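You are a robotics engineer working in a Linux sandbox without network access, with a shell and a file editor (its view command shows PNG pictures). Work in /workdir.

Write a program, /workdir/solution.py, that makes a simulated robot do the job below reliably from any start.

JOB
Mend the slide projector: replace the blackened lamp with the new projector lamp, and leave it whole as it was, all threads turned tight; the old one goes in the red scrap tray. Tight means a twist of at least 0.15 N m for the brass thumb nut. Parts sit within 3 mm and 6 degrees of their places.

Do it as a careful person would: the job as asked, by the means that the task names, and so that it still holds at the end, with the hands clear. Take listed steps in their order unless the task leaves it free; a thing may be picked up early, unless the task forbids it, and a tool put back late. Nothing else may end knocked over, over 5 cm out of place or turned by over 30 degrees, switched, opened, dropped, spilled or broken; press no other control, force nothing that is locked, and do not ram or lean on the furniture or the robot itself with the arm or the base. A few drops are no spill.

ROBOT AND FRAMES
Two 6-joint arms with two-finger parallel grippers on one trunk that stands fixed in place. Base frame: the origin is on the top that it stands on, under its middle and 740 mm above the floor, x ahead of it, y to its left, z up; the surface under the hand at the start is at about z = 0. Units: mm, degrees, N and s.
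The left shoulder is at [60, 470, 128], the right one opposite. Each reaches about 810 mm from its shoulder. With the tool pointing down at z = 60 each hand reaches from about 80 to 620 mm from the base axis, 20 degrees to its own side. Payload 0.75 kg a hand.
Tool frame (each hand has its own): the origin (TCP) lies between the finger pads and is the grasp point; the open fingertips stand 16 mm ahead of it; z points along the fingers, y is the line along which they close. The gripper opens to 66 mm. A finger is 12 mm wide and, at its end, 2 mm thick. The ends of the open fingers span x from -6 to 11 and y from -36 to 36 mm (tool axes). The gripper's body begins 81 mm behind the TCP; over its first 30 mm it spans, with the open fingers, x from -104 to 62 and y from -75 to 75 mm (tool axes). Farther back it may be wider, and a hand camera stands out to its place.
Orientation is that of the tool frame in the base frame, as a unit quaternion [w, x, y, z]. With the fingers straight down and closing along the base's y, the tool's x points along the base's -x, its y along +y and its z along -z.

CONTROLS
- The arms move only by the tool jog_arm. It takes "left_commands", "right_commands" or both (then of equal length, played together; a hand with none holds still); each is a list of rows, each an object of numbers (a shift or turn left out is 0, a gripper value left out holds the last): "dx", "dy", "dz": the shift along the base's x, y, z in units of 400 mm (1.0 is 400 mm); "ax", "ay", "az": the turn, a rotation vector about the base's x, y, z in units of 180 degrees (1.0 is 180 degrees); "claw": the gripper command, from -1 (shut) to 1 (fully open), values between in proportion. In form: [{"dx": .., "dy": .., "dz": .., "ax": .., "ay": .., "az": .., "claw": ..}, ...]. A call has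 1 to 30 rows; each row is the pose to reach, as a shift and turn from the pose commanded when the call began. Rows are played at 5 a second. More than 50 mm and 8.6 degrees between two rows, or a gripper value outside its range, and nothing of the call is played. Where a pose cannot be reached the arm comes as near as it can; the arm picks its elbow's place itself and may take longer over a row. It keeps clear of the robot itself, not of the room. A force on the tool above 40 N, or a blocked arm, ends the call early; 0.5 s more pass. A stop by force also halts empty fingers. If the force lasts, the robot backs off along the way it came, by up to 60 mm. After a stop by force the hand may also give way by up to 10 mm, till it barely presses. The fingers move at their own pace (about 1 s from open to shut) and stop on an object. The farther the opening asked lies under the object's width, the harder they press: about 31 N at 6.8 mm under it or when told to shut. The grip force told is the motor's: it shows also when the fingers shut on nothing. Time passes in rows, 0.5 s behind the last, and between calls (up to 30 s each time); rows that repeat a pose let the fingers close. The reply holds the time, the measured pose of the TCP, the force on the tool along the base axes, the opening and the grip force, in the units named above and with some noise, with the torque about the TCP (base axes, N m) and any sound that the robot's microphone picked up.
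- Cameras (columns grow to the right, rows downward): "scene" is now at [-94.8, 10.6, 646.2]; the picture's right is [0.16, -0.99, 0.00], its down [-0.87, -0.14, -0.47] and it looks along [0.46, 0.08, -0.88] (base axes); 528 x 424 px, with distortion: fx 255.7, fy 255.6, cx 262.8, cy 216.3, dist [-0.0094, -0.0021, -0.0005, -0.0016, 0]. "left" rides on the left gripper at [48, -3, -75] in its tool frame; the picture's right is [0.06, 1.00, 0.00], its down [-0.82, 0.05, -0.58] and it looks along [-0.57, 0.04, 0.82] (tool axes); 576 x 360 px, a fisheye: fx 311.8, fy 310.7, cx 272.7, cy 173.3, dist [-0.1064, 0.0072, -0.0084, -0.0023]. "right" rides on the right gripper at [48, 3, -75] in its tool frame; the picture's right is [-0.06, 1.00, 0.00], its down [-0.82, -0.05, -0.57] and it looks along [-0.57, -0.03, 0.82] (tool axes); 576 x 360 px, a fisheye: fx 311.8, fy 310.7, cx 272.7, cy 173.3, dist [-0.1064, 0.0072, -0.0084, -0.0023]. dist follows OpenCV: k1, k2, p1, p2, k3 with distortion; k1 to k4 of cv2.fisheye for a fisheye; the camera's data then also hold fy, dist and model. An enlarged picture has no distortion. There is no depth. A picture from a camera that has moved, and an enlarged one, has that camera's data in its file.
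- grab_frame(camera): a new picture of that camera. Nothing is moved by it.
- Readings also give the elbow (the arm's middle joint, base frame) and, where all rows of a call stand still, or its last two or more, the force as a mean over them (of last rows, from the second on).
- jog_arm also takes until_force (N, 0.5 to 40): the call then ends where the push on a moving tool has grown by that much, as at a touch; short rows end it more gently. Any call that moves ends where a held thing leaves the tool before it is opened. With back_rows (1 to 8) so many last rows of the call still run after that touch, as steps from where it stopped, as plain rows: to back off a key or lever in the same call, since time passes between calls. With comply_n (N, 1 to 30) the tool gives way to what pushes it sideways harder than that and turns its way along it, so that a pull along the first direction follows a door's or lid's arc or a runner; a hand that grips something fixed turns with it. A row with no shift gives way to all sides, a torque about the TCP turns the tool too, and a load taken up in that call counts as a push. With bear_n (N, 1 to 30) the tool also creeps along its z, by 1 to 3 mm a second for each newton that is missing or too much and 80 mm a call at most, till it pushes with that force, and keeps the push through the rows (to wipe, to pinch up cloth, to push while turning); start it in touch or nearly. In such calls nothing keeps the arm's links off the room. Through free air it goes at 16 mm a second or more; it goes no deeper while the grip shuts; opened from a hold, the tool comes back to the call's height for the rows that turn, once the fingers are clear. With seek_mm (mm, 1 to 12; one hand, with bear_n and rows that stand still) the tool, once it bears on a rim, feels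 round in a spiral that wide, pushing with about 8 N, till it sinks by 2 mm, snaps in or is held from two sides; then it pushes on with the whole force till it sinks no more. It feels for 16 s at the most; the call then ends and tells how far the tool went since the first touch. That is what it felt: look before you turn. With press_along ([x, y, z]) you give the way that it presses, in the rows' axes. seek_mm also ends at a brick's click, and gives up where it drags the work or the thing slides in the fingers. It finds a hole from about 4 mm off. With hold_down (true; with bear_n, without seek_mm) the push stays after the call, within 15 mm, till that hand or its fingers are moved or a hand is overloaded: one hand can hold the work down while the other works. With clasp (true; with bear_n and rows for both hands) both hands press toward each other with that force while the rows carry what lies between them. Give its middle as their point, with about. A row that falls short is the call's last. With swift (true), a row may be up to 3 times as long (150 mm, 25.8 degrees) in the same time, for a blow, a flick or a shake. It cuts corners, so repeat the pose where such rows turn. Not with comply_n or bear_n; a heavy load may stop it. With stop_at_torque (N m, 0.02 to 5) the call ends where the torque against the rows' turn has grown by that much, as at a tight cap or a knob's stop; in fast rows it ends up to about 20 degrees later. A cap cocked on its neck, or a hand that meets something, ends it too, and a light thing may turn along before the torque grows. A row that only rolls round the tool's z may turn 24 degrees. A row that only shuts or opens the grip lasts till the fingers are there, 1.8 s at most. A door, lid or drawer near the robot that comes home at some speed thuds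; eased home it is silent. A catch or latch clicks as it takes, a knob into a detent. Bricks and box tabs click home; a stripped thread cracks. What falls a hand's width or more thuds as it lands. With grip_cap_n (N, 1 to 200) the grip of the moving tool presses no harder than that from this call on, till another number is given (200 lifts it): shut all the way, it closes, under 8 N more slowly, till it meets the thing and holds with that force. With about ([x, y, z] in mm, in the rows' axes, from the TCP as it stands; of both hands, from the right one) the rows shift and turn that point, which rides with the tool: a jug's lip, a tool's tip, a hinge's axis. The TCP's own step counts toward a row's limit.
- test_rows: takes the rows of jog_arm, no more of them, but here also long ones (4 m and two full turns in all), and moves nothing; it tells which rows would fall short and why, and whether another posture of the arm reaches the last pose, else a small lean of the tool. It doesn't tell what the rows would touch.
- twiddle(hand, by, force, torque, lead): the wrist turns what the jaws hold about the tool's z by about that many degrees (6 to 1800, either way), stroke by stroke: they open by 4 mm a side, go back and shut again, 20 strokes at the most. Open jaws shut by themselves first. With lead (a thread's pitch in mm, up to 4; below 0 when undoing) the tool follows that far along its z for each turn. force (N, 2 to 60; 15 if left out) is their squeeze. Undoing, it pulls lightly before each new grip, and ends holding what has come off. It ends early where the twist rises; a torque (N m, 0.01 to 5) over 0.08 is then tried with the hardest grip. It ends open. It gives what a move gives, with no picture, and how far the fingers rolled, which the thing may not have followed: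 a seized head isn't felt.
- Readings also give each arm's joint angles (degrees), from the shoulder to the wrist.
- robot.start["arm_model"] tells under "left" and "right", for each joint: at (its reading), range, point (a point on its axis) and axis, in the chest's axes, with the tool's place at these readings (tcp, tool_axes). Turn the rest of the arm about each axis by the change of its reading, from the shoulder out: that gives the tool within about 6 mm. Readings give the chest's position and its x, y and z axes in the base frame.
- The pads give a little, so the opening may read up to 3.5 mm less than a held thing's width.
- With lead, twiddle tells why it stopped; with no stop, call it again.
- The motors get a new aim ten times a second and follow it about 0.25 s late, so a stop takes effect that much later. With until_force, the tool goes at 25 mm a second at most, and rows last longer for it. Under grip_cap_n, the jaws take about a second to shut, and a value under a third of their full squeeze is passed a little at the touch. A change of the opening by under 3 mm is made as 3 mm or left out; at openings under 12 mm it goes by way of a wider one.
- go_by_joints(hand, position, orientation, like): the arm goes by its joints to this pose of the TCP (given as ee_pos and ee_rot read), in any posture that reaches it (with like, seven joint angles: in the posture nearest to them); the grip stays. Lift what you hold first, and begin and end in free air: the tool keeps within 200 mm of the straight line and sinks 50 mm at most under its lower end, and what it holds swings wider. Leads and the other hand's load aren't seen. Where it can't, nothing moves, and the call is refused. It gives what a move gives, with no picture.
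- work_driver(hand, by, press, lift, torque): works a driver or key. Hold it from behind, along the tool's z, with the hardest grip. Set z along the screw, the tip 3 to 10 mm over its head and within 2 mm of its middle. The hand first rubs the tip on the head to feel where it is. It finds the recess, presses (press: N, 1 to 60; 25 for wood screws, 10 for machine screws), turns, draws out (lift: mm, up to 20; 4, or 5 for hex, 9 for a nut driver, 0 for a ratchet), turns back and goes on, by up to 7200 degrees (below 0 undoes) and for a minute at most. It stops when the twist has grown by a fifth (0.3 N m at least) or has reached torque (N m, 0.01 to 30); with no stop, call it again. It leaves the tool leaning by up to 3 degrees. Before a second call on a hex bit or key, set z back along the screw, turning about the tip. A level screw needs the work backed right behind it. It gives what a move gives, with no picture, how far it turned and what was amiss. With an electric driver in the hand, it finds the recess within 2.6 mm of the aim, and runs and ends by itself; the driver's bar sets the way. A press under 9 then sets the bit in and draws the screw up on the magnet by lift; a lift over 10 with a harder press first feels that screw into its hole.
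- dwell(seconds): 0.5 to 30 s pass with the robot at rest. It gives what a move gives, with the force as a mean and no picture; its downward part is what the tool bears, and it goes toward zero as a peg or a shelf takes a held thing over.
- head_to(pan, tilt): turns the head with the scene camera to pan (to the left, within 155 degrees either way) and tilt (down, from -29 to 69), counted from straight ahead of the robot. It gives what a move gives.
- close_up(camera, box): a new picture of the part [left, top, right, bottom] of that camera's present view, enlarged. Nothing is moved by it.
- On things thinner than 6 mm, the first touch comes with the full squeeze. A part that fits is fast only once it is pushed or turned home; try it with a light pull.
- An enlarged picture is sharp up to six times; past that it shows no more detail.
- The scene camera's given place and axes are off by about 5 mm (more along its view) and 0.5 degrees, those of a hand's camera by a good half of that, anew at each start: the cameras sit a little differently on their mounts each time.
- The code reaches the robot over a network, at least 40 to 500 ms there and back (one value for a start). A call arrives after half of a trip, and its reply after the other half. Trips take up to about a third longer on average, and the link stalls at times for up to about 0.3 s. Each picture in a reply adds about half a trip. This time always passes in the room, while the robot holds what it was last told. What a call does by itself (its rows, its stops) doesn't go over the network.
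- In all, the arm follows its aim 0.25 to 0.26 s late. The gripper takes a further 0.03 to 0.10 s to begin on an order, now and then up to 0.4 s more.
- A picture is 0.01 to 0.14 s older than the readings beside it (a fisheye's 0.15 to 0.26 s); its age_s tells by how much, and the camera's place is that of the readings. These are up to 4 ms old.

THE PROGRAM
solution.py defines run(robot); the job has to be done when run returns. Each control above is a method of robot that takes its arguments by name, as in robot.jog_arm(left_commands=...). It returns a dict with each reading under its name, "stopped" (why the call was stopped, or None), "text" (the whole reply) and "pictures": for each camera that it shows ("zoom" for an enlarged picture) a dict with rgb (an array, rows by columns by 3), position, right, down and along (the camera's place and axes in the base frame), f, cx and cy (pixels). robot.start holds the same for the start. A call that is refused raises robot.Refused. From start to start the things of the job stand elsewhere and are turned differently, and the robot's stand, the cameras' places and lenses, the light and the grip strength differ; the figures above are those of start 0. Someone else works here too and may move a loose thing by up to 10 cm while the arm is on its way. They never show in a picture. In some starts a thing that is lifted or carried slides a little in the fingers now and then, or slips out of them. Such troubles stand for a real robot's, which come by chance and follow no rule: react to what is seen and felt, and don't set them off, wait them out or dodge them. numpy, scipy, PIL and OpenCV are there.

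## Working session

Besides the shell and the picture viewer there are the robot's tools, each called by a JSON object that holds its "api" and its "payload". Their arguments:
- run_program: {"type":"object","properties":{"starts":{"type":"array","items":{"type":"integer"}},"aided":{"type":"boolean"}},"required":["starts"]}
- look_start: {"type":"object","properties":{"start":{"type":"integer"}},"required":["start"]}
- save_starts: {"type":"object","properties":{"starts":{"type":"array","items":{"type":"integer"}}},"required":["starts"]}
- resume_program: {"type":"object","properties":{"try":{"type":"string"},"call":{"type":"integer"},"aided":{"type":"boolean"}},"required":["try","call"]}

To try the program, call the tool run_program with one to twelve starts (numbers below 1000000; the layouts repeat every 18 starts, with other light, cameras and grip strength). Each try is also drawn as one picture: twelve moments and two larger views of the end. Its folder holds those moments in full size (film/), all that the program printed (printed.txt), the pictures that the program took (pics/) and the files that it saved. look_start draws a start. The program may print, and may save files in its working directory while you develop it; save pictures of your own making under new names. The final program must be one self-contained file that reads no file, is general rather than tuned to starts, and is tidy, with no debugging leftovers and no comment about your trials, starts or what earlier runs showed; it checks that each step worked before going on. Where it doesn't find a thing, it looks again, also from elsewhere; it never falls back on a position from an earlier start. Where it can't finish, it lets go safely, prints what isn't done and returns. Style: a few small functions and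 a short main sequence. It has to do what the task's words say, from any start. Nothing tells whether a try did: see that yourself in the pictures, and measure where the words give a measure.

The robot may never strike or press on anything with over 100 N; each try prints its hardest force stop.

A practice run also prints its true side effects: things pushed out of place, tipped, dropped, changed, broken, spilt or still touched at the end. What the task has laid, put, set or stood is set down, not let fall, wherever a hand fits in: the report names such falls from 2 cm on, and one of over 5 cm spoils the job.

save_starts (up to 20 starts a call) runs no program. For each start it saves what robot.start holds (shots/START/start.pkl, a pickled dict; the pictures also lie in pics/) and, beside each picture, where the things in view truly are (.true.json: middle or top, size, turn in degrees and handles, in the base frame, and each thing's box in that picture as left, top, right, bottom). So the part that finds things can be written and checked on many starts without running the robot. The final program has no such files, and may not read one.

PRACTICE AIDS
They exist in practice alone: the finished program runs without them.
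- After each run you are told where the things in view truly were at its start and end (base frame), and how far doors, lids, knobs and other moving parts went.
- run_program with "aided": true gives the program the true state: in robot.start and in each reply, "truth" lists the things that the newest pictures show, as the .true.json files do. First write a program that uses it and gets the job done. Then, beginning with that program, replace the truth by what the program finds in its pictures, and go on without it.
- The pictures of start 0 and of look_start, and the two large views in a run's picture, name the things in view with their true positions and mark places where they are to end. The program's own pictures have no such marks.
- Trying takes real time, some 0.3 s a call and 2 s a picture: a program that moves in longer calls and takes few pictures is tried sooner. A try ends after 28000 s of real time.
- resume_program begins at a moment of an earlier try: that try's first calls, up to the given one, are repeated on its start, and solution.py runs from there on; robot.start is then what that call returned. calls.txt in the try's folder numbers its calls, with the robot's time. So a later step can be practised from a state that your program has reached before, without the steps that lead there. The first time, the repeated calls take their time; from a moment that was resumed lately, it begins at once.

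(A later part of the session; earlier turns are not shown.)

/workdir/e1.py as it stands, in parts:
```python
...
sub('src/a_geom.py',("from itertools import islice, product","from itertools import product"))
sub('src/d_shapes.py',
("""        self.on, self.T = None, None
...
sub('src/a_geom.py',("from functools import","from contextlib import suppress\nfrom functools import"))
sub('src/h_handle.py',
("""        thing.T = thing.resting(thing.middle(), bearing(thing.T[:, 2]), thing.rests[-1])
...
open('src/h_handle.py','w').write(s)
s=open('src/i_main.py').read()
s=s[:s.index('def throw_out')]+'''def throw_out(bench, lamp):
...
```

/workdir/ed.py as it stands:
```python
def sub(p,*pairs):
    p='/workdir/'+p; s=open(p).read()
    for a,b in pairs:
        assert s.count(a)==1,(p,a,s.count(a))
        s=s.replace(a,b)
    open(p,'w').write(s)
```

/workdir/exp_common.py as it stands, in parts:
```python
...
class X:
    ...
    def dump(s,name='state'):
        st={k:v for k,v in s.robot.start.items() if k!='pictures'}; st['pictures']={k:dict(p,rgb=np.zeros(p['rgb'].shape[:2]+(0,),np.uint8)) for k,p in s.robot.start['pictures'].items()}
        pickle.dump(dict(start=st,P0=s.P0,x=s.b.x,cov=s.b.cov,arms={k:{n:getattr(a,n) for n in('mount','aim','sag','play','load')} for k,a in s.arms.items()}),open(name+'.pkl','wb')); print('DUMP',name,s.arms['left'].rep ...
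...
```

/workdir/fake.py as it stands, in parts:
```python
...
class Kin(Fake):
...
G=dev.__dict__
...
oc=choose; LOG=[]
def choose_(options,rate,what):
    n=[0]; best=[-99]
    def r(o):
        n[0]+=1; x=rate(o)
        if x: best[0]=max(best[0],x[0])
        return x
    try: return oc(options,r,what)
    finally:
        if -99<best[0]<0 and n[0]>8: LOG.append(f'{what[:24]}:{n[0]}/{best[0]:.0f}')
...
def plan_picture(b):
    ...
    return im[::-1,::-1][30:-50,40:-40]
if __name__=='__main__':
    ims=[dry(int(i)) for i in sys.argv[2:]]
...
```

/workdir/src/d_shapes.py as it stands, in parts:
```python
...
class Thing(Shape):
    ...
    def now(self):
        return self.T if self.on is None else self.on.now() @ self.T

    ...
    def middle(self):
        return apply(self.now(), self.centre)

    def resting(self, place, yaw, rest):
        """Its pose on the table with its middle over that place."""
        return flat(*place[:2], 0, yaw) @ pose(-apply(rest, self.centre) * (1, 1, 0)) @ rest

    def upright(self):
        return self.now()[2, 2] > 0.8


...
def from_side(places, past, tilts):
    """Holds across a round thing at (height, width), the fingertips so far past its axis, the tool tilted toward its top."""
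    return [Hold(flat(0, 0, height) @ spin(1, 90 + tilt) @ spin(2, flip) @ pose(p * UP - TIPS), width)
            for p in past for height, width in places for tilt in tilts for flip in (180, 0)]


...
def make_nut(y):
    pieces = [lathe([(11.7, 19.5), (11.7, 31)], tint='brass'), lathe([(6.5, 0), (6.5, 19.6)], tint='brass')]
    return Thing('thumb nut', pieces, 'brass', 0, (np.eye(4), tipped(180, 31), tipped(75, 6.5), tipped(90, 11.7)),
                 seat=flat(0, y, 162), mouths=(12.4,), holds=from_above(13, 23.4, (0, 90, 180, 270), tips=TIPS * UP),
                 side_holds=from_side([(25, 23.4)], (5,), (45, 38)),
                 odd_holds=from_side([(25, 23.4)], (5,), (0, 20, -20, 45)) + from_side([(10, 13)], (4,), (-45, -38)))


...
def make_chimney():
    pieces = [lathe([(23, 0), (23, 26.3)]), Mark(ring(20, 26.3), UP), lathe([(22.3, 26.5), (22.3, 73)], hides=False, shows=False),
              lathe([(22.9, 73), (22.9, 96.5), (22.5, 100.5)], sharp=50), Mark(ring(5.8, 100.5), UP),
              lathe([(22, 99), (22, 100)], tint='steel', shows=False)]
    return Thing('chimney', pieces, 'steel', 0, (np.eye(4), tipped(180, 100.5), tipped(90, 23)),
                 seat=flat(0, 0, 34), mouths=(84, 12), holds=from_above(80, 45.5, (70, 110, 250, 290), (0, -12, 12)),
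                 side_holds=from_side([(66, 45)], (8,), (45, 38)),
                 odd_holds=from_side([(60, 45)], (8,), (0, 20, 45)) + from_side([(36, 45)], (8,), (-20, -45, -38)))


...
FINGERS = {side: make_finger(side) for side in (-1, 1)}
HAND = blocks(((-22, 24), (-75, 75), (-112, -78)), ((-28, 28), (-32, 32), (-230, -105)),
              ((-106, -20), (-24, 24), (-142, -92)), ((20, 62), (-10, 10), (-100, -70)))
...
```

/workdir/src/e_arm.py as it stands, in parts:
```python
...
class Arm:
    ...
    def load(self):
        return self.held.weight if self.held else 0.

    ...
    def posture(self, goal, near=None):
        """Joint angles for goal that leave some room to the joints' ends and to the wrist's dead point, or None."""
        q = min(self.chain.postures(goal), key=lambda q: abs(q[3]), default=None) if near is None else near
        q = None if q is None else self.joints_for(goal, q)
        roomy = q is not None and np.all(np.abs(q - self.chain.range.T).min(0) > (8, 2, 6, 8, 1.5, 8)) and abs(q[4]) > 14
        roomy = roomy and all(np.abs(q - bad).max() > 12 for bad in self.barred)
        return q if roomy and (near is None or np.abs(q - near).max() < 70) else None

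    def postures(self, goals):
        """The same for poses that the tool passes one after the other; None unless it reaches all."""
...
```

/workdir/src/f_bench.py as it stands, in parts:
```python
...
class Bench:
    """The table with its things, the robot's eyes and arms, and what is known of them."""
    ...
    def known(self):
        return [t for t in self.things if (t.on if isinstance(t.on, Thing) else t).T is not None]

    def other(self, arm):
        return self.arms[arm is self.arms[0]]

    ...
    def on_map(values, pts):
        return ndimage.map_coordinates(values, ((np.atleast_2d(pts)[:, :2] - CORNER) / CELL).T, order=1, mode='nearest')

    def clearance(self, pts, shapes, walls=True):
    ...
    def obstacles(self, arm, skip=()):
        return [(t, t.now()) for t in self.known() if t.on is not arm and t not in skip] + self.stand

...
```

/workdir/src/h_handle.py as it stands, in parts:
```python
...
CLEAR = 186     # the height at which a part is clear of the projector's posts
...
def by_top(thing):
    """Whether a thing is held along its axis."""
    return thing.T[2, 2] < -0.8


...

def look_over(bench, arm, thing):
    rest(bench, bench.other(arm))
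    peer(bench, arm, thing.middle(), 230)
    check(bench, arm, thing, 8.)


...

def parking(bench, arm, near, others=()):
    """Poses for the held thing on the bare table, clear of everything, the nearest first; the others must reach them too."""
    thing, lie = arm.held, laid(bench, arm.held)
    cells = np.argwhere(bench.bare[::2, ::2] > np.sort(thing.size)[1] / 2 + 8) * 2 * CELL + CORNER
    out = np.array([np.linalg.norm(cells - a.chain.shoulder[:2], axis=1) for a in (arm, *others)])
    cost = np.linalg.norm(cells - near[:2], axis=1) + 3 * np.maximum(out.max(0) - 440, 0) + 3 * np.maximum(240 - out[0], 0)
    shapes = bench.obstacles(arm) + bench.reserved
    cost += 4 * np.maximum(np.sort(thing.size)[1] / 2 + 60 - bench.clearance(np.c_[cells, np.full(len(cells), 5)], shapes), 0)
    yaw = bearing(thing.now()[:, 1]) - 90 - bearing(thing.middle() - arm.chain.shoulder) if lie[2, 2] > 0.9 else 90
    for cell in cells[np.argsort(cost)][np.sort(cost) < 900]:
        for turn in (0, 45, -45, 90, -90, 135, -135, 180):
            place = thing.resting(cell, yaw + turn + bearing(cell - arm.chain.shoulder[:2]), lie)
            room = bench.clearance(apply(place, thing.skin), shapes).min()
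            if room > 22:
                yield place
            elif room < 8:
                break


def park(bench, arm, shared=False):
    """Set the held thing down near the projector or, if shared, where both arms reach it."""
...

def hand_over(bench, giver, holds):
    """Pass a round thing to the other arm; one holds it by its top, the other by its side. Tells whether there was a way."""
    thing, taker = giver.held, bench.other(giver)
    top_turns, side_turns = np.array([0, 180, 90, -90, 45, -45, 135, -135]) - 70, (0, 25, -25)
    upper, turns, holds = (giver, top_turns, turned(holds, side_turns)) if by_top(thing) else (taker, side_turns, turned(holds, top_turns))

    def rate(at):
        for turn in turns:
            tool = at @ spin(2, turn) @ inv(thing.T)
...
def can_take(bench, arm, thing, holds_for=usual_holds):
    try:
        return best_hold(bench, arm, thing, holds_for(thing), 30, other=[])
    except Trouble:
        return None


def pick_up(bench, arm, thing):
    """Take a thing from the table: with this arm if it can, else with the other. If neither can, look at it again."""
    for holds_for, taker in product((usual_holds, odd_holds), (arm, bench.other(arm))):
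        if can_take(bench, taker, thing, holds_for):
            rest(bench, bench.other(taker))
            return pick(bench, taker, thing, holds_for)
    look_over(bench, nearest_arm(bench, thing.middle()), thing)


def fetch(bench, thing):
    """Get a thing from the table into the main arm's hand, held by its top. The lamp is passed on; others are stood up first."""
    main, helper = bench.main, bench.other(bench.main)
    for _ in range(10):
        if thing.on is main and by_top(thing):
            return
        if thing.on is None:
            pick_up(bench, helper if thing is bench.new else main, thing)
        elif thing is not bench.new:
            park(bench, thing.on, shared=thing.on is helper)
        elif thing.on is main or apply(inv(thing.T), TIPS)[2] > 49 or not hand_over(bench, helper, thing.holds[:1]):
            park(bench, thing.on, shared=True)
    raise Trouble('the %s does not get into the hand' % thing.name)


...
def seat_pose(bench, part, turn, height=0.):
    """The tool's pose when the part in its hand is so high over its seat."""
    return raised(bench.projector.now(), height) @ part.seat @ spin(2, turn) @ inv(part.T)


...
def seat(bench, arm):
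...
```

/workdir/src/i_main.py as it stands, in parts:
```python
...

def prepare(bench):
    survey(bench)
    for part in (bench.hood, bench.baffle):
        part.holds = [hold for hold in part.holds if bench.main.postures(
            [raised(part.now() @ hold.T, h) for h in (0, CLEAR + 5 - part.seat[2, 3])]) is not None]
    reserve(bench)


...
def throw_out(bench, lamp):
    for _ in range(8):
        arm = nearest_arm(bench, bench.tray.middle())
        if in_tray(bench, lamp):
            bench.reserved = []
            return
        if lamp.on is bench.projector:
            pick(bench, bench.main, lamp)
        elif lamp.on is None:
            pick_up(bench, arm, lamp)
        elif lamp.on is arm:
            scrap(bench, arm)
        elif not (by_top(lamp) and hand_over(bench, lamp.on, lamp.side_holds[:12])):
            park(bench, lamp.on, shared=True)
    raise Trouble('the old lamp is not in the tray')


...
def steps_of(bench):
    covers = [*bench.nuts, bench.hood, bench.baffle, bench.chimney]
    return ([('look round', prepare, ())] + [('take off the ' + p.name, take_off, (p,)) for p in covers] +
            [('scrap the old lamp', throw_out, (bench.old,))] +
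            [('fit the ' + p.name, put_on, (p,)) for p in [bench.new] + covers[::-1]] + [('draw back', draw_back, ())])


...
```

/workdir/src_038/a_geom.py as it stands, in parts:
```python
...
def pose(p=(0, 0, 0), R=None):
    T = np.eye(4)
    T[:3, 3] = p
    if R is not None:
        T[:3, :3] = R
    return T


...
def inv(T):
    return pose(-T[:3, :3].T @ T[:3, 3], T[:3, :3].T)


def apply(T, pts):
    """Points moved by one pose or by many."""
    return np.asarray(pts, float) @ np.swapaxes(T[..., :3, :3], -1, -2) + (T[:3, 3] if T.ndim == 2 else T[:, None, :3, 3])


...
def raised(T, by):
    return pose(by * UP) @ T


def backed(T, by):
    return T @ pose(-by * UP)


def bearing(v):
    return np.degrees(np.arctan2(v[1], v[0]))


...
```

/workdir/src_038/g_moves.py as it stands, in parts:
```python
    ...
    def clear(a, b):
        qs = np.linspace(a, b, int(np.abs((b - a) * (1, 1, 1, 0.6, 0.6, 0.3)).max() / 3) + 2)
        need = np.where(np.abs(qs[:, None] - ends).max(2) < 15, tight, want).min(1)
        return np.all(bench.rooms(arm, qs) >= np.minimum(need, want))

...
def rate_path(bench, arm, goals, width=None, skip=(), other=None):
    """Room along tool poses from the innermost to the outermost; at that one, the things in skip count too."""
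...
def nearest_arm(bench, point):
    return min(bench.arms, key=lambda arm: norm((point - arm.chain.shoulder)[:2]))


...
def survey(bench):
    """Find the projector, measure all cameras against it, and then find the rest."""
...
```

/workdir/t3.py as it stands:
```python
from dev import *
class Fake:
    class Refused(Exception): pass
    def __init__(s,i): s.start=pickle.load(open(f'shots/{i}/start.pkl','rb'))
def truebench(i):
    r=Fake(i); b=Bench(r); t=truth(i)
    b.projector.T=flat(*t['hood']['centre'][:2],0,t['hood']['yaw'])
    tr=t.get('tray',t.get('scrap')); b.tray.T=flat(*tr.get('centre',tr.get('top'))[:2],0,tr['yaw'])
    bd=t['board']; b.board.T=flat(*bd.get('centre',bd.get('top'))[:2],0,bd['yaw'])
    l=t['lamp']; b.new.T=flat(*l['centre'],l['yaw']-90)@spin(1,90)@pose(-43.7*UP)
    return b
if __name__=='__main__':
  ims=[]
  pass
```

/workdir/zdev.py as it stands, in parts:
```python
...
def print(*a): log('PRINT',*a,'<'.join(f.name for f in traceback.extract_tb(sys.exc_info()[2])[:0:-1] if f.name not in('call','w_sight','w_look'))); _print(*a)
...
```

```bash
cd /workdir && sed -i 's/def choose_(options,rate,what):/def choose_(options,rate,what,*a):/; s/return oc(options,r,what)/return oc(options,r,what,*a)/' fake.py && nproc && (for g in "0 1 2 3 4" "5 6 7 8" "9 10 11 12 13" "14 15 16 17"; do timeout 550 python3 fake.py /tmp/p_${g// /}.png $g 2>&1 | cut -c1-220 & done; wait)
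```

```text
2
5 left ok calls 290 swings 70 t 16 []
6 left ok calls 294 swings 74 t 16 []
7 left ok calls 293 swings 73 t 30 []
8 right ok calls 291 swings 71 t 44 []
9 left ok calls 312 swings 71 t 36 ['way2/2/0s', 'way2/2/0s', 'way5/2/1s', 'way5/2/1s', 'way2/3/0s']
10 right ok calls 293 swings 73 t 21 []
11 left ok calls 319 swings 78 t 22 []
12 right ok calls 286 swings 66 t 23 []
13 left ok calls 317 swings 76 t 19 ['put the old lamp down:144/-6']
14 left ok calls 318 swings 77 t 25 ['way5/3/1s', 'way5/3/1s']
15 left ok calls 312 swings 78 t 34 ['way2/3/1s', 'way5/3/2s']
16 right ok calls 325 swings 84 t 50 ['put the old lamp down:144/-1', 'way2/3/1s', 'way2/2/1s']
17 left ok calls 292 swings 72 t 13 ['way5/3/1s']
0 left ok calls 290 swings 70 t 18 []
1 left ok calls 290 swings 70 t 44 ['way5/4/2s', 'pass the new lamp on:54/-4']
2 left ok calls 291 swings 71 t 23 []
3 left ok calls 298 swings 78 t 36 ['pass the new lamp on:54/-4']
4 left ok calls 317 swings 76 t 9 ['put the old lamp down:144/-8']
```

```bash
cd /workdir && cat > fake2.py <<'EOF'
"""Dry run with every part shoved before it is fetched."""
from fake import *
import copy
G['choose']=oc; G['way']=ow
N={}
for nm in ('park','hand_over','look_over'):
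    def w(f,nm=nm):
        def g(*a,**k): N[nm]=N.get(nm,0)+1; return f(*a,**k)
        return g
    G[nm]=w(G[nm])
def shove(b,t,R):
    for _ in range(100):
        a=R.uniform(0,360); d=R.uniform(40,100); p=t.middle()+d*np.array([np.cos(np.radians(a)),np.sin(np.radians(a)),0])
        rest=t.rests[0]; yaw=bearing(t.T[:,0 if t.upright() else 2])+R.normal(0,25)
        if len(t.rests)>1 and R.uniform()<.6: rest=t.rests[R.integers(1,len(t.rests))]; yaw=R.uniform(0,360)
        T=t.resting(p,yaw,rest); pts=apply(T,t.skin)
        if b.clearance(pts,b.obstacles(None,[t])+[(o,o.now()) for o in b.known() if o is not t]).min()>3 and b.on_map(b.to_wall,p)>30: t.T=T; return
def many(i,seeds):
    r=Kin(i); r.want=23.4; tb=truebench(i); b0=Bench(r)
    for a in b0.arms: a.lag.gains[:]=0
    for t,u in zip(b0.things,tb.things): t.T=u.T
    for what,f,args in steps_of(b0)[:7]: b0.robot.want=23.4; f(b0,*args)
    out=[]
    for s in seeds:
        b=copy.deepcopy(b0); R=np.random.default_rng(s*100+i)
        for what,f,args in steps_of(b)[7:13]:
            t=args[0]; shove(b,t,R); N.clear(); t0=time.time(); was=(t.middle().round(),t.now()[2,2].round(1)); snap=copy.deepcopy(b)
            try: b.robot.want=23.4; f(b,*args); out.append(f"{t.name[:3]}{'' if was[1]>.9 else was[1]}:{N.get('park',0)}")
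            except Trouble as e:
                print('  FAIL',i,s,t.name,was,e,'<'.join(x.name for x in traceback.extract_tb(e.__traceback__)[:0:-1]),N,round(time.time()-t0),flush=True)
                pickle.dump(snap,open(f'/tmp/fail_{i}_{s}_{b.things.index(t)}.pkl','wb'))
                for a in b.arms: a.held=None; a.barred=[]
                t.on,t.T=b.projector,t.seat
    print(i,' '.join(out),flush=True)
if __name__=='__main__':
    for i in sys.argv[2:]: many(int(i),eval(sys.argv[1]))
EOF
(for g in "0 1 2 3 4 5 6 7 8" "9 10 11 12 13 14 15 16 17"; do timeout 1500 python3 fake2.py 'range(3)' $g > /tmp/f2_${g:0:1}.txt 2>&1 & done; wait); cat /tmp/f2_*.txt | cut -c1-220
```

```text
Still running in the background as job /tmp/bash_jobs.1000/f12ea6a043e1 (pid 9015).
```

```bash
cat /tmp/f2_*.txt | cut -c1-220
```

```text
  FAIL 0 1 chimney (array([409., 288.,  50.]), np.float64(-1.0)) the chimney does not get into the hand fetch<put_on {'park': 5} 6
  FAIL 0 1 thumb nut (array([ 44., 199.,  16.]), np.float64(-1.0)) the thumb nut does not get into the hand fetch<put_on {'look_over': 10} 24
  FAIL 0 2 chimney (array([393., 327.,  50.]), np.float64(-1.0)) the chimney does not get into the hand fetch<put_on {'park': 5} 5
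  FAIL 0 2 thumb nut (array([-52., 219.,  11.]), np.float64(0.3)) the thumb nut does not get into the hand fetch<put_on {'park': 5} 3
0 new0.0:0 chi:0 hea:0 hoo:0 thu:0 thu:0 new0.0:0 hea:0 hoo:0 thu0.0:1 new0.0:0 hea:0 hoo:0 thu:0
  FAIL 1 0 thumb nut (array([80., 49., 16.]), np.float64(-1.0)) the thumb nut does not get into the hand fetch<put_on {'park': 5} 8
  FAIL 1 1 chimney (array([ 66., 183.,  50.]), np.float64(-1.0)) the chimney does not get into the hand fetch<put_on {'park': 5} 8
  FAIL 1 1 thumb nut (array([-14.,  73.,  16.]), np.float64(-1.0)) the thumb nut does not get into the hand fetch<put_on {'park': 5} 9
1 new0.0:0 chi:0 hea:0 hoo:0 thu0.3:1 new0.0:0 hea:1 hoo:0 thu:0 new0.0:0 chi-1.0:2 hea:0 hoo:0 thu0.3:2 thu0.3:1
  FAIL 2 0 thumb nut (array([297., 269.,  12.]), np.float64(0.0)) there is no room to put the thumb nut down choose<best_place<put<park<g<fetch<put_on {'park': 2} 35
  FAIL 2 2 thumb nut (array([304., 201.,  16.]), np.float64(-1.0)) the thumb nut does not get into the hand fetch<put_on {'park': 5} 5
2 new0.0:0 chi:0 hea:0 hoo:0 thu:0 new0.0:0 chi-1.0:3 hea:0 hoo:0 thu:0 thu:1 new0.0:0 chi-1.0:3 hea:0 hoo:0 thu0.0:1
  FAIL 3 0 thumb nut (array([-59.,  85.,  11.]), np.float64(0.3)) the thumb nut does not get into the hand fetch<put_on {'park': 5} 6
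  FAIL 3 1 heat baffle (array([236., 342.,   8.]), np.float64(1.0)) the heat baffle does not get into the hand fetch<put_on {'look_over': 10} 2
  FAIL 3 1 thumb nut (array([-44.,  80.,  16.]), np.float64(-1.0)) the thumb nut does not get into the hand fetch<put_on {'park': 5} 7
  FAIL 3 2 thumb nut (array([224., 155.,  16.]), np.float64(-1.0)) the thumb nut does not get into the hand fetch<put_on {'park': 5} 9
3 new0.0:0 chi:0 hea:0 hoo:0 thu:0 new0.0:0 chi0.0:2 hoo:0 thu0.3:1 new0.0:0 chi-1.0:3 hea:0 hoo:0 thu:0
  FAIL 4 1 thumb nut (array([ 4., 73., 11.]), np.float64(0.3)) the thumb nut does not get into the hand fetch<put_on {'park': 5} 6
  FAIL 4 2 thumb nut (array([ 2., 71., 16.]), np.float64(-1.0)) the thumb nut does not get into the hand fetch<put_on {'park': 5} 8
4 new0.0:1 chi:0 hea:0 hoo:0 thu:0 thu:0 new0.0:1 chi:0 hea:0 hoo:0 thu:0 new0.0:0 chi0.0:1 hea:0 hoo:0 thu:0
5 new0.0:0 chi-1.0:3 hea:0 hoo:0 thu:0 thu0.0:2 new0.0:0 chi:2 hea:0 hoo:0 thu0.3:1 thu:1 new0.0:0 chi-1.0:3 hea:0 hoo:0 thu:0 thu:0
  FAIL 6 0 thumb nut (array([162., 151.,  11.]), np.float64(0.3)) the thumb nut does not get into the hand fetch<put_on {'park': 5} 3
  FAIL 6 1 thumb nut (array([99., 38., 12.]), np.float64(0.0)) the thumb nut does not get into the hand fetch<put_on {'park': 5} 5
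6 new0.0:0 chi:0 hea:0 hoo:0 thu0.3:2 new0.0:0 chi:0 hea:0 hoo:0 thu:0 new0.0:0 chi0.0:1 hea:0 hoo:0 thu:1 thu:0
  FAIL 7 0 thumb nut (array([325., 176.,  16.]), np.float64(-1.0)) the thumb nut does not get into the hand fetch<put_on {'park': 5} 8
  FAIL 7 1 hood (array([292., 380.,  73.]), np.float64(1.0)) there is no room to fit the hood choose<lower_in<seat<put_on {} 0
  FAIL 7 1 thumb nut (array([230., 284.,  16.]), np.float64(-1.0)) the thumb nut does not get into the hand fetch<put_on {'park': 5} 7
  FAIL 7 1 thumb nut (array([222., 229.,  11.]), np.float64(0.3)) the thumb nut does not get into the hand fetch<put_on {'park': 5} 2
  FAIL 7 2 thumb nut (array([250., 300.,  16.]), np.float64(-1.0)) the thumb nut does not get into the hand fetch<put_on {'park': 5} 7
7 new0.0:0 chi-1.0:2 hea:0 hoo:0 thu0.3:1 new0.0:0 chi-1.0:2 hea:0 new0.0:0 chi-1.0:2 hea:0 hoo:0 thu0.3:1
  FAIL 8 0 thumb nut (array([ 387., -183.,   16.]), np.float64(-1.0)) the thumb nut does not get into the hand fetch<put_on {'park': 5} 17
  FAIL 8 1 thumb nut (array([ 207., -164.,   12.]), np.float64(0.0)) there is no room to put the thumb nut down choose<best_place<put<park<g<fetch<put_on {'park': 2} 30
  FAIL 8 1 thumb nut (array([ 397., -204.,   11.]), np.float64(0.3)) the thumb nut does not get into the hand fetch<put_on {'park': 5} 16
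  FAIL 8 2 thumb nut (array([ 412., -172.,   12.]), np.float64(0.0)) the thumb nut does not get into the hand fetch<put_on {'look_over': 10} 12
8 new0.0:0 chi:0 hea:0 hoo:0 thu:0 new0.0:0 chi:0 hea:0 hoo:0 new0.0:0 chi:0 hea:1 hoo:0 thu:0
  FAIL 9 0 thumb nut (array([204.,  58.,  12.]), np.float64(0.0)) the thumb nut does not get into the hand fetch<put_on {'park': 5} 9
9 new0.0:1 chi:0 hea:0 hoo:0 thu-1.0:3 new0.0:1 chi:0 hea:0 hoo:0 thu:0 thu:0 new0.0:1 chi:1 hea:0 hoo:0 thu0.0:1 thu:0
10 new0.0:0 chi:0 hea:1 hoo:0 thu:0 thu0.0:1 new0.0:0 chi-1.0:2 hea:0 hoo:0 thu0.0:4 thu:0 new0.0:1 chi0.0:2 hea:0 hoo:0 thu:0 thu0.3:1
  FAIL 11 1 thumb nut (array([232., 210.,  12.]), np.float64(0.0)) there is no room to put the thumb nut down choose<best_place<put<park<g<fetch<put_on {'park': 2} 43
  FAIL 11 2 thumb nut (array([269., 260.,  16.]), np.float64(-1.0)) there is no room to put the thumb nut down choose<best_place<put<park<g<fetch<put_on {'park': 3} 44
11 new0.0:1 chi:0 hea:0 hoo:0 thu:0 thu-1.0:3 new0.0:1 chi-1.0:2 hea:0 hoo:0 thu-1.0:3 new0.0:1 chi:0 hea:1 hoo:0 thu0.3:1
  FAIL 12 1 thumb nut (array([  87., -105.,   12.]), np.float64(0.0)) there is no room to put the thumb nut down choose<best_place<put<park<g<fetch<put_on {'park': 1} 35
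  FAIL 12 2 thumb nut (array([ 228., -205.,   16.]), np.float64(-1.0)) the thumb nut does not get into the hand fetch<put_on {'park': 5} 5
  FAIL 12 2 thumb nut (array([  64., -118.,   11.]), np.float64(0.3)) there is no room to put the thumb nut down choose<best_place<put<park<g<fetch<put_on {'park': 1} 31
12 new0.0:0 chi:0 hea:0 hoo:0 thu0.3:1 thu:1 new0.0:0 chi:1 hea:0 hoo:0 thu0.3:1 new0.0:0 chi0.0:2 hea:0 hoo:0
13 new0.0:1 chi-1.0:2 hea:0 hoo:0 thu0.0:2 thu:0 new0.0:1 chi:0 hea:0 hoo:0 thu-1.0:3 thu:0 new0.0:1 chi0.0:1 hea:0 hoo:0 thu0.0:1 thu:1
  FAIL 14 0 thumb nut (array([ 74., 192.,  16.]), np.float64(-1.0)) the thumb nut does not get into the hand fetch<put_on {'park': 5} 17
  FAIL 14 2 thumb nut (array([ 64., 182.,  11.]), np.float64(0.3)) the thumb nut does not get into the hand fetch<put_on {'look_over': 10} 11
14 new0.0:1 chi-1.0:2 hea:0 hoo:0 thu:0 new0.0:1 chi:0 hea:0 hoo:0 thu-1.0:2 thu0.3:1 new0.0:1 chi:0 hea:0 hoo:0 thu:0
  FAIL 15 0 thumb nut (array([ 59., 101.,  11.]), np.float64(0.3)) there is no room to put the thumb nut down choose<best_place<put<park<g<fetch<put_on {'park': 1} 30
  FAIL 15 0 thumb nut (array([133., 260.,  16.]), np.float64(-1.0)) the thumb nut does not get into the hand fetch<put_on {'park': 5} 6
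  FAIL 15 1 thumb nut (array([ 56., 175.,  12.]), np.float64(0.0)) the thumb nut does not get into the hand fetch<put_on {'park': 5} 3
  FAIL 15 1 thumb nut (array([151., 286.,  11.]), np.float64(0.3)) there is no room to put the thumb nut down choose<best_place<put<park<g<fetch<put_on {'park': 1} 30
15 new0.0:0 chi:0 hea:0 hoo:0 new0.0:0 chi:0 hea:0 hoo:0 new0.0:0 chi:0 hea:0 hoo:0 thu0.3:1 thu:0
  FAIL 16 0 thumb nut (array([  74., -203.,   16.]), np.float64(-1.0)) the thumb nut does not get into the hand fetch<put_on {'park': 5} 8
  FAIL 16 0 thumb nut (array([ -20., -144.,   12.]), np.float64(0.0)) there is no room to put the thumb nut down choose<best_place<put<park<g<fetch<put_on {'park': 1} 47
16 new0.0:1 chi:0 hea:0 hoo:0 new0.0:1 chi:0 hea:0 hoo:0 thu0.0:1 thu:0 new0.0:1 chi:0 hea:0 hoo:0 thu:1 thu0.3:1
  FAIL 17 0 thumb nut (array([  6., 225.,  11.]), np.float64(0.3)) there is no room to put the thumb nut down choose<best_place<put<park<g<fetch<put_on {'park': 1} 30
  FAIL 17 1 thumb nut (array([340., 115.,  16.]), np.float64(-1.0)) there is no room to put the thumb nut down choose<best_place<put<park<g<fetch<put_on {'park': 2} 29
  FAIL 17 2 thumb nut (array([325., 203.,  16.]), np.float64(-1.0)) there is no room to put the thumb nut down choose<best_place<put<park<g<fetch<put_on {'park': 2} 28
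  FAIL 17 2 thumb nut (array([-50., 185.,  16.]), np.float64(-1.0)) the thumb nut does not get into the hand fetch<put_on {'look_over': 10} 21
17 new0.0:0 chi:0 hea:0 hoo:0 thu:0 new0.0:0 chi:0 hea:0 hoo:0 thu:0 new0.0:0 chi:0 hea:0 hoo:0
```

```bash
cd /workdir && grep -h "TRUTH\|TESTFAIL\|TESTOK" runs/*/log.txt | cut -c1-200 | tail -20; grep -h -o "thumb nut.*tilt \[[0-9, ]*\]" runs/*/log.txt | grep -o "tilt.*" | sort | uniq -c | sort -rn | awk '$3!~/\[[0-3],?\]?/ || $4!~/^[0-3]\]/' | head -20; cat > /tmp/t1.py <<'EOF'
import sys; sys.path.insert(0,'/workdir')
from dev import *
def room(T,w):
    own=[(FINGERS[s],T@pose((0,s*w/2,0))) for s in FINGERS]+[(HAND,T)]
    return min(apply(A,s.skin)[:,2].min()-m for (s,A),m in zip(own,(1.5,1.5,7)))
nut=make_nut(0)
for h,past in ((25,5),(27,4)):
  for tilt in (25,30,35,40,45,50,55):
    for k,hold in enumerate(from_side([(h,23.4)],(past,),(tilt,))):
        print(h,tilt,k,[round(room(r@hold.T,30)) for r in (nut.rests[3],nut.rests[2],nut.rests[0])],end=' | ')
    print()
for tilt in (-30,-35,-40,-45,-50,-55):
    for k,hold in enumerate(from_side([(8,13)],(4,),(tilt,))):
        print(tilt,k,[round(room(r@hold.T,30)) for r in (nut.rests[1],nut.rests[3])],end=' | ')
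    print()
EOF
python3 /tmp/t1.py
```

```text
TRUTH thumb nut [([128.0, 156.0, 11.0], -158.0, 76), ([178.0, 242.0, 16.0], 156.0, 0)] believed [128. 152.  13.] [-0.31  0.92  0.24]
TRUTH thumb nut [([128.0, 156.0, 11.0], -158.0, 76), ([178.0, 242.0, 16.0], 156.0, 0)] believed [128. 152.  13.] [-0.31  0.92  0.24]
TRUTH thumb nut [([128.0, 156.0, 11.0], -158.0, 76), ([178.0, 242.0, 16.0], 156.0, 0)] believed [128. 152.  13.] [-0.31  0.92  0.24]
TESTFAIL thumb nut [([128.0, 156.0, 11.0], -158.0, 76), ([178.0, 242.0, 16.0], 156.0, 0)]
TRUTH thumb nut [([128.0, 156.0, 11.0], -158.0, 76), ([167.0, 221.0, 16.0], -131.0, 0)] believed [168. 218.  15.] [0. 0. 1.]
TESTOK thumb nut
TRUTH chimney [([57.0, 129.0, 23.0], -30.0, 90)] believed [-351.  -52.   23.] [-0.5  -0.87 -0.  ]
TRUTH chimney [([57.0, 129.0, 23.0], -30.0, 90)] believed [-351.  -52.   23.] [-0.5  -0.87 -0.  ]
TESTFAIL chimney [([57.0, 129.0, 23.0], -30.0, 90)]
TRUTH heat baffle [([417.0, 287.0, 10.0], 72.0, 162)] believed [422. 285.   9.] [-0.01 -0.    1.  ]
TESTFAIL heat baffle [([417.0, 287.0, 10.0], 72.0, 162)]
TRUTH new lamp [([11668.0, -1413.0, -60708.0], 19.0, 3)] believed [ 64. 187.  18.] [-0.98  0.19 -0.02]
TRUTH new lamp [([11668.0, -1413.0, -60708.0], 19.0, 3)] believed [ 64. 187.  18.] [-0.98  0.19 -0.02]
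TESTFAIL new lamp [([11668.0, -1413.0, -60708.0], 19.0, 3)]
TESTFAIL hood [([293.0, 277.0, 62.0], -109.0, 108)]
     13 tilt [76, 0]
      7 tilt [90, 0]
      3 tilt [0, 5]
      2 tilt [0, 7]
      1 tilt [81, 0]
      1 tilt [76, 2]
      1 tilt [0, 4]
25 25 0 [3, 5, -37] | 25 25 1 [4, 6, -2] | 
25 30 0 [3, 5, -25] | 25 30 1 [4, 6, 7] | 
25 35 0 [3, 5, -12] | 25 35 1 [4, 6, 16] | 
25 40 0 [2, 4, 1] | 25 40 1 [4, 6, 16] | 
25 45 0 [2, 4, 14] | 25 45 1 [1, 5, 16] | 
25 50 0 [2, 4, 17] | 25 50 1 [-12, 5, 16] | 
25 55 0 [2, 4, 17] | 25 55 1 [-25, 5, 16] | 
27 25 0 [4, 7, -34] | 27 25 1 [5, 7, 1] | 
27 30 0 [4, 7, -22] | 27 30 1 [5, 7, 9] | 
27 35 0 [3, 6, -9] | 27 35 1 [5, 7, 18] | 
27 40 0 [3, 6, 4] | 27 40 1 [5, 7, 18] | 
27 45 0 [3, 5, 17] | 27 45 1 [1, 7, 18] | 
27 50 0 [3, 5, 20] | 27 50 1 [-12, 7, 18] | 
27 55 0 [3, 5, 20] | 27 55 1 [-25, 7, 19] | 
-30 0 [5, 5] | -30 1 [-26, 4] | 
-35 0 [14, 5] | -35 1 [-13, 3] | 
-40 0 [14, 5] | -40 1 [0, 3] | 
-45 0 [14, 1] | -45 1 [13, 3] | 
-50 0 [14, -12] | -50 1 [16, 3] | 
-55 0 [15, -25] | -55 1 [16, 3] | 
```

```bash
cd /workdir && cat > /tmp/e2.py <<'EOF'
from ed import sub
sub('src/d_shapes.py',
('''side_holds=from_side([(25, 23.4)], (5,), (45, 38)),
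                 odd_holds=from_side([(25, 23.4)], (5,), (0, 20, -20, 45)) + from_side([(10, 13)], (4,), (-45, -38)))''',
'''side_holds=from_side([(26, 23.4)], (5,), (43,)),
                 odd_holds=from_side([(25, 23.4)], (5,), (0, 20, -20, 43)) + from_side([(9, 13)], (4,), (-43,)))'''),
('(8,), (0, 20, 45)) + from_side([(36, 45)], (8,), (-20, -45, -38))','(8,), (45, 0, 20)) + from_side([(36, 45)], (8,), (-45, -20))'))
sub('src/h_handle.py',
('''def parking(bench, arm, near, others=()):
    """Poses for the held thing on the bare table, clear of everything, the nearest first; the others must reach them too."""
''','''def takeable(bench, thing, place, takers):
    """Whether one of these arms could take a held thing in a usual way if it were left at that place."""
    arm, in_hand = thing.on, thing.T
    arm.held, thing.on, thing.T = None, None, place
    able = any(can_take(bench, taker, thing) for taker in takers)
    arm.held, thing.on, thing.T = thing, arm, in_hand
    return able


def parking(bench, arm, near, others=()):
    """Poses for the held thing on the bare table, clear of everything, the nearest first; the others must reach them too."""
'''),
('''            if room > 22:
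                yield place
            elif room < 8:
                break
''','''            if room < 8:
                break
            if room > 22 and (by_top(thing) and not others or takeable(bench, thing, place, [next_arm(bench, thing)])):
                yield place
'''),
('''def takeable(bench, thing, place, takers):
    """Whether one of these arms could take''','''def next_arm(bench, thing):
    """The arm that should take a thing from the table."""
    if thing is bench.old:
        return nearest_arm(bench, bench.tray.middle())
    return bench.other(bench.main) if thing is bench.new else bench.main


def takeable(bench, thing, place):
    """Whether the next arm could take'''),
('able = any(can_take(bench, taker, thing) for taker in takers)','able = can_take(bench, next_arm(bench, thing), thing)'),
('takeable(bench, thing, place, [next_arm(bench, thing)])','takeable(bench, thing, place)'),
('''def pick_up(bench, arm, thing):
    """Take a thing from the table: with this arm if it can, else with the other. If neither can, look at it again."""
''','''def pick_up(bench, thing):
    """Take a thing from the table: with the right arm for it, else with the other. If neither can, look at it again."""
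    arm = next_arm(bench, thing)
'''),
('pick_up(bench, helper if thing is bench.new else main, thing)','pick_up(bench, thing)'))
sub('src/i_main.py',('pick_up(bench, arm, lamp)','pick_up(bench, lamp)'),('arm = nearest_arm(bench, bench.tray.middle())','arm = next_arm(bench, lamp)'))
EOF
python3 /tmp/e2.py; cat > /tmp/t2.py <<'EOF'
import sys; sys.path.insert(0,'/workdir')
from fake2 import *
b=pickle.load(open('/tmp/fail_7_1_3.pkl','rb')); t=b.hood; arm=b.main
print([(round(bearing(h.T[:,1])),round(np.degrees(np.arccos(-h.T[2,2]))),h.T[:2,2].round(1)) for h in t.holds])
fetch(b,t); print(inv(t.T).round(2))
for h in np.linspace(0,CLEAR-34,3): print(h,arm.posture(seat_pose(b,t,0,h)))
print(rate_path(b,arm,[seat_pose(b,t,0,h) for h in np.linspace(0,CLEAR-34,3)],None,[t]))
b=pickle.load(open('/tmp/fail_3_1_4.pkl','rb')); t=b.baffle; arm=b.main
for h in t.holds+t.odd_holds:
    r=rate_path(b,arm,[backed(t.now()@h.T,d) for d in (0,26,60)],h.width+14,[t],[]); print(r and round(r[0]),end=' ')
cv2.imwrite('/workdir/pics/a.png',cv2.resize(plan_picture(b),None,fx=2,fy=2))
EOF
python3 /tmp/t2.py
```

```text
[(90, 22, array([0.4, 0. ])), (-90, 22, array([ 0.4, -0. ])), (90, 32, array([0.5, 0. ])), (-90, 32, array([ 0.5, -0. ])), (180, 12, array([0. , 0.2])), (0, 12, array([0. , 0.2])), (180, 22, array([0. , 0.4])), (0, 22, array([0. , 0.4])), (180, 32, array([0. , 0.5])), (0, 32, array([0. , 0.5]))]
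[[  0.93  -0.     0.37  -8.24]
 [ -0.    -1.     0.     0.  ]
 [  0.37  -0.    -0.93 144.55]
 [  0.     0.     0.     1.  ]]
0.0 [48.9  17.72 78.4  22.01 81.   95.97]
76.0 [ 48.9   18.08  63.3   21.8   94.68 101.46]
152.0 [ 48.9   25.28  36.51  23.67 112.78 109.22]
(-7.0, array([[ 48.9 ,  17.72,  78.4 ,  22.01,  81.  ,  95.97],
       [ 48.9 ,  18.08,  63.3 ,  21.8 ,  94.68, 101.46],
       [ 48.9 ,  25.28,  36.51,  23.67, 112.78, 109.22]]))
-7 -9 -7 -15 -7 -7 -15 -25 -12 -12 -27 
```

```bash
cd /workdir && cat > /tmp/e3.py <<'EOF'
from ed import sub
sub('src/i_main.py',
('''def prepare(bench):
    survey(bench)
    for part in (bench.hood, bench.baffle):
        part.holds = [hold for hold in part.holds if bench.main.postures(
            [raised(part.now() @ hold.T, h) for h in (0, CLEAR + 5 - part.seat[2, 3])]) is not None]
''','''def lifts_by(bench, part, hold):
    """Whether the main arm has the reach and the room to lift a part off the projector by that hold."""
    goals = [raised(part.now() @ hold.T, height) for height in (0, CLEAR + 5 - part.seat[2, 3])]
    rating = rate_path(bench, bench.main, goals, hold.width, [*bench.nuts, bench.hood, part])
    return rating is not None and rating[0] > -4


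def prepare(bench):
    survey(bench)
    for part in (bench.hood, bench.baffle):
        part.holds = [hold for hold in part.holds if lifts_by(bench, part, hold)] or part.holds
'''))
EOF
python3 /tmp/e3.py; sed -i 's/^            t=args\[0\]; shove/            if ONLY and args[0].name[:3] not in ONLY: args[0].on,args[0].T=b.projector,args[0].seat; continue\n&/; s/^N={}/N={}; ONLY=os.environ.get("ONLY")/' fake2.py; (timeout 2500 python3 fake2.py 'range(2)' 0 1 2 3 4 5 6 7 8 9 10 11 12 13 14 15 16 17 > /tmp/f2_0.txt 2>&1 &) ; python3 mk.py raw=1 tries=5 from=038_start200023:11
```

```text
resume /workdir/runs/038_start200023 call 600
```

{"api": "resume_program", "payload": {"try": "038_start200023", "call": 600, "aided": true}}

```text
start 200023: the program ran to its end; ended at 1187 s after 174 calls; force stops 0; side effects: none; picture: runs/040_start200023/film.png
truly, at the start (base frame, mm): slide projector middle [258.0, 19.0, 87.0], turned -130.0 degrees; lamp hood middle [300.0, 70.0, 107.0], turned -130.0 degrees; new projector lamp middle [165.0, -312.0, 24.0], turned 67.0 degrees; brass thumb nut middle [270.0, 94.0, 178.0], turned -130.0 degrees; brass thumb nut middle [329.0, 46.0, 178.0], turned -130.0 degrees; scrap top [105.0, 289.0, 4.0], turned -129.0 degrees; red scrap tray middle [105.0, 289.0, 15.0], turned -129.0 degrees; spare lamp parts board middle [145.0, -270.0, 11.0], turned -101.0 degrees; projector leaflet middle [469.0, 402.0, 133.0], turned -95.0 degrees
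truly, at the end (base frame, mm): slide projector middle [258.0, 19.0, 87.0], turned -130.0 degrees; lamp hood middle [299.0, 70.0, 106.0], turned -129.0 degrees; brass thumb nut middle [270.0, 94.0, 178.0], turned 3.0 degrees; brass thumb nut middle [329.0, 46.0, 178.0], turned -84.0 degrees; blackened lamp middle [108.0, 290.0, 20.0], turned -55.0 degrees; scrap top [105.0, 289.0, 4.0], turned -129.0 degrees; projector leaflet middle [469.0, 402.0, 133.0], turned -95.0 degrees; spare lamp parts board middle [145.0, -270.0, 11.0], turned -102.0 degrees; red scrap tray middle [105.0, 289.0, 15.0], turned -129.0 degrees
Trouble: there is no room to take the thumb nut
Done.
```

```bash
cd /workdir && cut -c1-190 runs/040_start200023/log.txt | grep -v 'go<feel\|go<settle\|swing<\|roll\|twist\|tighten' | head -60
```

```text
===== STEP 12 put_on ['thumb nut'] t 0 cpu 1
899.7 l jaws<grip<pick P[  0.5  37.1 225.4] ln[0.1 0.5] j6 117 lag[ 0.4 -1.6 11.2 -0.7] F[-5.7, 9.8, -4.4] Mz-0.03 w37.4/0.1  
  FIT0 l look<measure<grip 0.79 n174 0.7s  | thumb nut 0.70 [-18.1  -6.9  -0.4  -0.4  -0.3   0. ]
   -> thumb nut [182.8 173.5  15.8] axis [0.   0.01 1.  ] yaw 93 err [-53.8 -20.5  -4.8] tilt [78, 0]
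905.8 l jaws<grip<pick B[200.5 180.9  89.4] ln[-0.6 -0.3] j6 159 lag[ 0.8 -1.3  1.8  0. ] F[0.7, 0.0, 2.1] Mz-0.02 w37.4/0.1  
907.1 l go<reach<grip B[181.5 173.7  55.7] ln[-0.3 -0.3] j6 162 lag[ 0.1 -1.4  0.4 -0. ] F[1.0, -0.4, 2.4] Mz-0.05 w37.4/0.0  
  FIT1 l look<measure<grip 0.00 n241 0.1s  | thumb nut 0.00 [-0.3  0.7  0.3 -0.1 -0.1 -0. ]
  FIT2 l look<look<measure 0.02 n127 1.6s  | thumb nut 0.02 [15.1 14.1  3.4 -0.3 -0.1  0.1]
   -> thumb nut [182.8 173.5  15.8] axis [0.   0.01 1.  ] yaw 93 err [-50.8 -21.5  -3.8] tilt [90, 0]
   -> thumb nut [182.8 173.5  15.8] axis [0.   0.01 1.  ] yaw 93 err [-50.8 -21.5  -3.8] tilt [90, 0]
  FIT3 l look<spot<find 0.73 n116 0.4s  | thumb nut 0.91 [ 1.2 -0.6  1.6  0.4 -1.7  2.8]
   -> thumb nut [132.2 149.1  13.3] axis [0.97 0.26 0.03] yaw 16 err [-0.2  2.9 -1.3] tilt [90, 0]
  FIT4 l look<spot<find 0.47 n133 1.5s  | thumb nut 0.60 [ 0.4 -0.3 -0.7  4.1  3.8  0. ]
   -> thumb nut [136.4 152.1  15.5] axis [ 0.  0. -1.] yaw 180 err [-4.4 -0.1 -3.5] tilt [90, 0]
  FIT5 l look<spot<find 0.40 n99 1.5s  | thumb nut 0.62 [10.8  3.1 -2.4  0.   0.1  0.1]
   -> thumb nut [141.4 148.7  15.5] axis [0. 0. 1.] yaw 0 err [-9.4  3.3 -3.5] tilt [90, 0]
  FIT6 l look<spot<find 0.38 n106 1.1s  | thumb nut 0.50 [ 0.1  2.4  1.9 -3.1  0.   2.5]
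   -> thumb nut [138.3 156.2  11.7] axis [-0.1  -0.99  0.  ] yaw -96 err [-6.3 -4.2  0.3] tilt [90, 0]
PRINT Trouble: there is no room to take the thumb nut choose<best_hold<grip<pick<pick_up<fetch<put_on
916.5 l jaws<back_off<recover B[181.4 174.3  53.3] ln[-0.2 -0.5] j6 163 lag[ 0.3 -2.   2.8 -0.2] F[0.8, -0.3, 0.8] Mz-0.02 w47.4/0.2  
918.3 l go<back_off<recover B[180.9 174.4  89.1] ln[-0.3 -0.6] j6 163 lag[ 2.4 -5.6  9.9 -0.2] F[-1.7, 0.8, -3.0] Mz0.01 w47.4/0.1  
919.6 l jaws<grip<pick B[181.1 174.1  89.6] ln[-0.3 -0.9] j6 163 lag[ 2.2 -5.3  9.4 -0.2] F[0.0, -0.5, -2.6] Mz0.02 w37.4/0.1  
  FIT7 l look<measure<grip 0.84 n212 0.2s  | thumb nut 0.81 [ 0.3  0.6  3.2 -2.  -0.2  1.1]
   -> thumb nut [132.4 149.8  16.6] axis [0.96 0.28 0.02] yaw -38 err [-0.4  2.2 -4.6] tilt [90, 0]
925.5 l jaws<grip<pick B[137.  149.2  84.3] ln[1.4 0.3] j6 -85 lag[-0.6 -5.   5.2 -0.6] F[0.0, 3.7, -0.5] Mz0.09 w37.4/0.0  
926.9 l go<reach<grip B[137.7 151.1  54.1] ln[1.4 0.6] j6 -84 lag[ 2.2 -0.3  0.6  0.6] F[0.0, -1.2, 1.0] Mz-0.01 w37.4/0.1  
  FIT8 l look<measure<grip 0.79 n270 0.1s  | thumb nut 0.70 [ 0.4  0.3 -0.5 -2.2  0.   0.4]
   -> thumb nut [132.8 150.   16.1] axis [0.96 0.28 0.01] yaw -63 err [-0.8  2.  -4.1] tilt [90, 0]
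934.4 l jaws<grasp<grip B[139.5 152.2  24.7] ln[ 1.3 -1.9] j6 -84 lag[-2.5 -0.9  3.  -0.1] F[0.3, -1.8, 5.4] Mz-0.04 w22.7/17.7  
935.4 l jaws<grasp<grip B[139.5 152.2  24.7] ln[ 1.3 -1.9] j6 -84 lag[-2.5 -0.9  3.  -0.1] F[0.5, -1.5, 5.0] Mz0.02 w22.7/18.3  
937.6 l go<lift_out<pick B[138.6 151.9  32.3] ln[ 1.2 -1.8] j6 -84 lag[ 0.2 -7.6 12.2 -0.3] F[1.3, 0.9, -4.7] Mz0.01 w22.7/17.6  
940.0 l go<lift_out<pick B[139.3 152.6  54.2] ln[ 1.3 -1.8] j6 -85 lag[-0.  -7.4 11.9  0. ] F[1.3, 0.3, -3.9] Mz-0.05 w22.7/17.2  
  FIT9 l look<lift_out<pick 0.90 n223 0.1s  | thumb nut 0.69 [-0.5  0.3  2.3  0.2  0.1  0.6]
   -> thumb nut [132.  150.1  43.4] axis [0.96 0.27 0.01] yaw -53 inhand [ 4.9  0.2 25.6] [ 1. -0. -0.] err [-1.   1.9 -2.4] tilt [90, 0]
  FIT10 l look<put<park 0.88 n225 0.1s  | thumb nut 0.66 [-0.1  0.1  0.2  0.1  0.   0. ]
   -> thumb nut [199.2 181.1  56.3] axis [0.33 0.94 0.  ] yaw 49 inhand [ 4.7  0.3 25.7] [ 1. -0. -0.] err [-1.2  2.9 -1.3] tilt [91, 0]
944.4 l go<put<park B[201.1 188.6  36.2] ln[ 0.2 -0. ] j6 -43 lag[ 1.9 -1.2  1.2  0.2] F[0.2, -0.7, 1.3] Mz-0.11 w22.7/17.6  
953.0 l go<put<park B[202.6 186.7  24.3] ln[ 0.5 -0.5] j6 -43 lag[-1.2 -1.6  0.3 -0.2] F[0.0, 0.3, 10.0] Mz0.04 w22.7/17.4  
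955.5 l jaws<let_go<put B[202.7 186.6  24.3] ln[ 0.5 -0.6] j6 -43 lag[-1.3 -1.5  0.3 -0.2] F[1.4, -0.3, 0.2] Mz0.0 w36.8/0.1  
957.3 l go<let_go<put B[201.8 187.9  64.5] ln[ 0.4 -0.8] j6 -43 lag[ 2.  -7.9 10.6 -0.4] F[-0.1, 0.3, -3.5] Mz0.01 w36.8/0.0  
  FIT11 l look<check<park 0.84 n250 0.2s  | thumb nut 0.70 [-0.4  0.2  3.1  1.4  0.8  0.9]
   -> thumb nut [200.1 179.5  14.8] axis [0.32 0.95 0.02] yaw 120 err [-1.1  2.5 -2.8] tilt [90, 0]
959.0 l jaws<grip<pick B[201.7 187.6  65. ] ln[ 0.5 -0.9] j6 -43 lag[ 2.  -7.6 10.1 -0.3] F[-0.4, 0.0, -3.9] Mz0.02 w36.8/0.1  
  FIT12 l look<measure<grip 0.85 n201 0.2s  | thumb nut 0.80 [ 1.3  1.  -1.4 -1.4  0.5 -0.5]
   -> thumb nut [201.4 180.4  13.5] axis [ 0.33  0.95 -0.01] yaw -179 err [-2.4  1.6 -1.5] tilt [90, 0]
962.8 l jaws<grip<pick B[218.6 232.8  69.9] ln[-11.9 -36.5] j6 -117 lag[ 2.  -0.9  4.4  0.3] F[3.5, -2.4, -1.6] Mz-0.02 w36.8/0.2  
964.2 l go<reach<grip B[212.7 213.   41.9] ln[-12.8 -37.2] j6 -126 lag[-1.2 -1.9  0.7 -0.2] F[0.9, 0.0, 3.4] Mz-0.05 w36.8/0.1  
  FIT13 l look<measure<grip 0.82 n241 0.1s  | thumb nut 0.61 [-0.8 -1.1 -0.8 -0.4 -0.5 -0.4]
   -> thumb nut [200.6 179.3  12.7] axis [ 0.33  0.94 -0.01] yaw -154 err [-1.6  2.7 -0.7] tilt [90, 0]
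971.1 l jaws<grasp<grip B[206.2 193.6  22.2] ln[-12.5 -37.6] j6 -133 lag[ 2.3 -3.3  3.5 -0.2] F[-1.0, 0.4, 1.2] Mz-0.01 w22.7/18.8  
972.1 l jaws<grasp<grip B[206.2 193.5  22.2] ln[-12.5 -37.6] j6 -133 lag[ 2.3 -3.2  3.5 -0.2] F[-0.6, 0.9, 1.4] Mz-0.03 w22.7/18.6  
974.0 l go<lift_out<pick B[207.6 193.3  31.7] ln[-12.3 -37.5] j6 -129 lag[ 3.2 -4.7  8.2 -0.1] F[0.3, 0.2, -4.2] Mz0.03 w22.7/18.6  
976.6 l go<lift_out<pick B[206.1 193.6  53.1] ln[-12.2 -37.7] j6 -122 lag[ 4.1 -5.   8.3 -0.3] F[0.3, 0.8, -4.6] Mz0.06 w22.7/18.8  
  FIT14 l look<lift_out<pick 0.86 n209 0.1s  | thumb nut 0.69 [-0.4  1.   0.8  0.3 -0.1 -0.2]
   -> thumb nut [200.5 177.3  44. ] axis [ 0.33  0.94 -0.01] yaw -61 inhand [ 3.2  0.3 22.5] [ 0.73 -0.01 -0.68] err [-1.5  3.7 -1. ] tilt [90, 0]
   from [  38.  -12.  139.   66.   60. -122.] to [ 90.   3.   0. 112. -45.  94. -42.]
  FIT15 l look<put<park 0.86 n211 0.1s  | thumb nut 0.66 [ 0.2  0.1 -0.2 -0.1  0.3  0.2]
   -> thumb nut [200.4 180.3  60.4] axis [-0.01 -0.01  1.  ] yaw 26 inhand [ 3.2  0.4 22.3] [ 0.73 -0.   -0.69] err [-0.4  3.7  0.6] tilt [1, 0]
986.5 l go<put<park B[192.2 176.8  44.7] ln[37.7 18. ] j6 -39 lag[ 1.7 -0.7  2.3  0.3] F[-0.4, 0.2, 0.7] Mz-0.03 w22.7/18.7  
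996.2 l go<put<park B[190.8 175.9  30.8] ln[37.9 17.8] j6 -36 lag[-0.2 -0.8  1.   0.3] F[-1.3, -3.1, 5.1] Mz0.06 w22.7/18.5  
```

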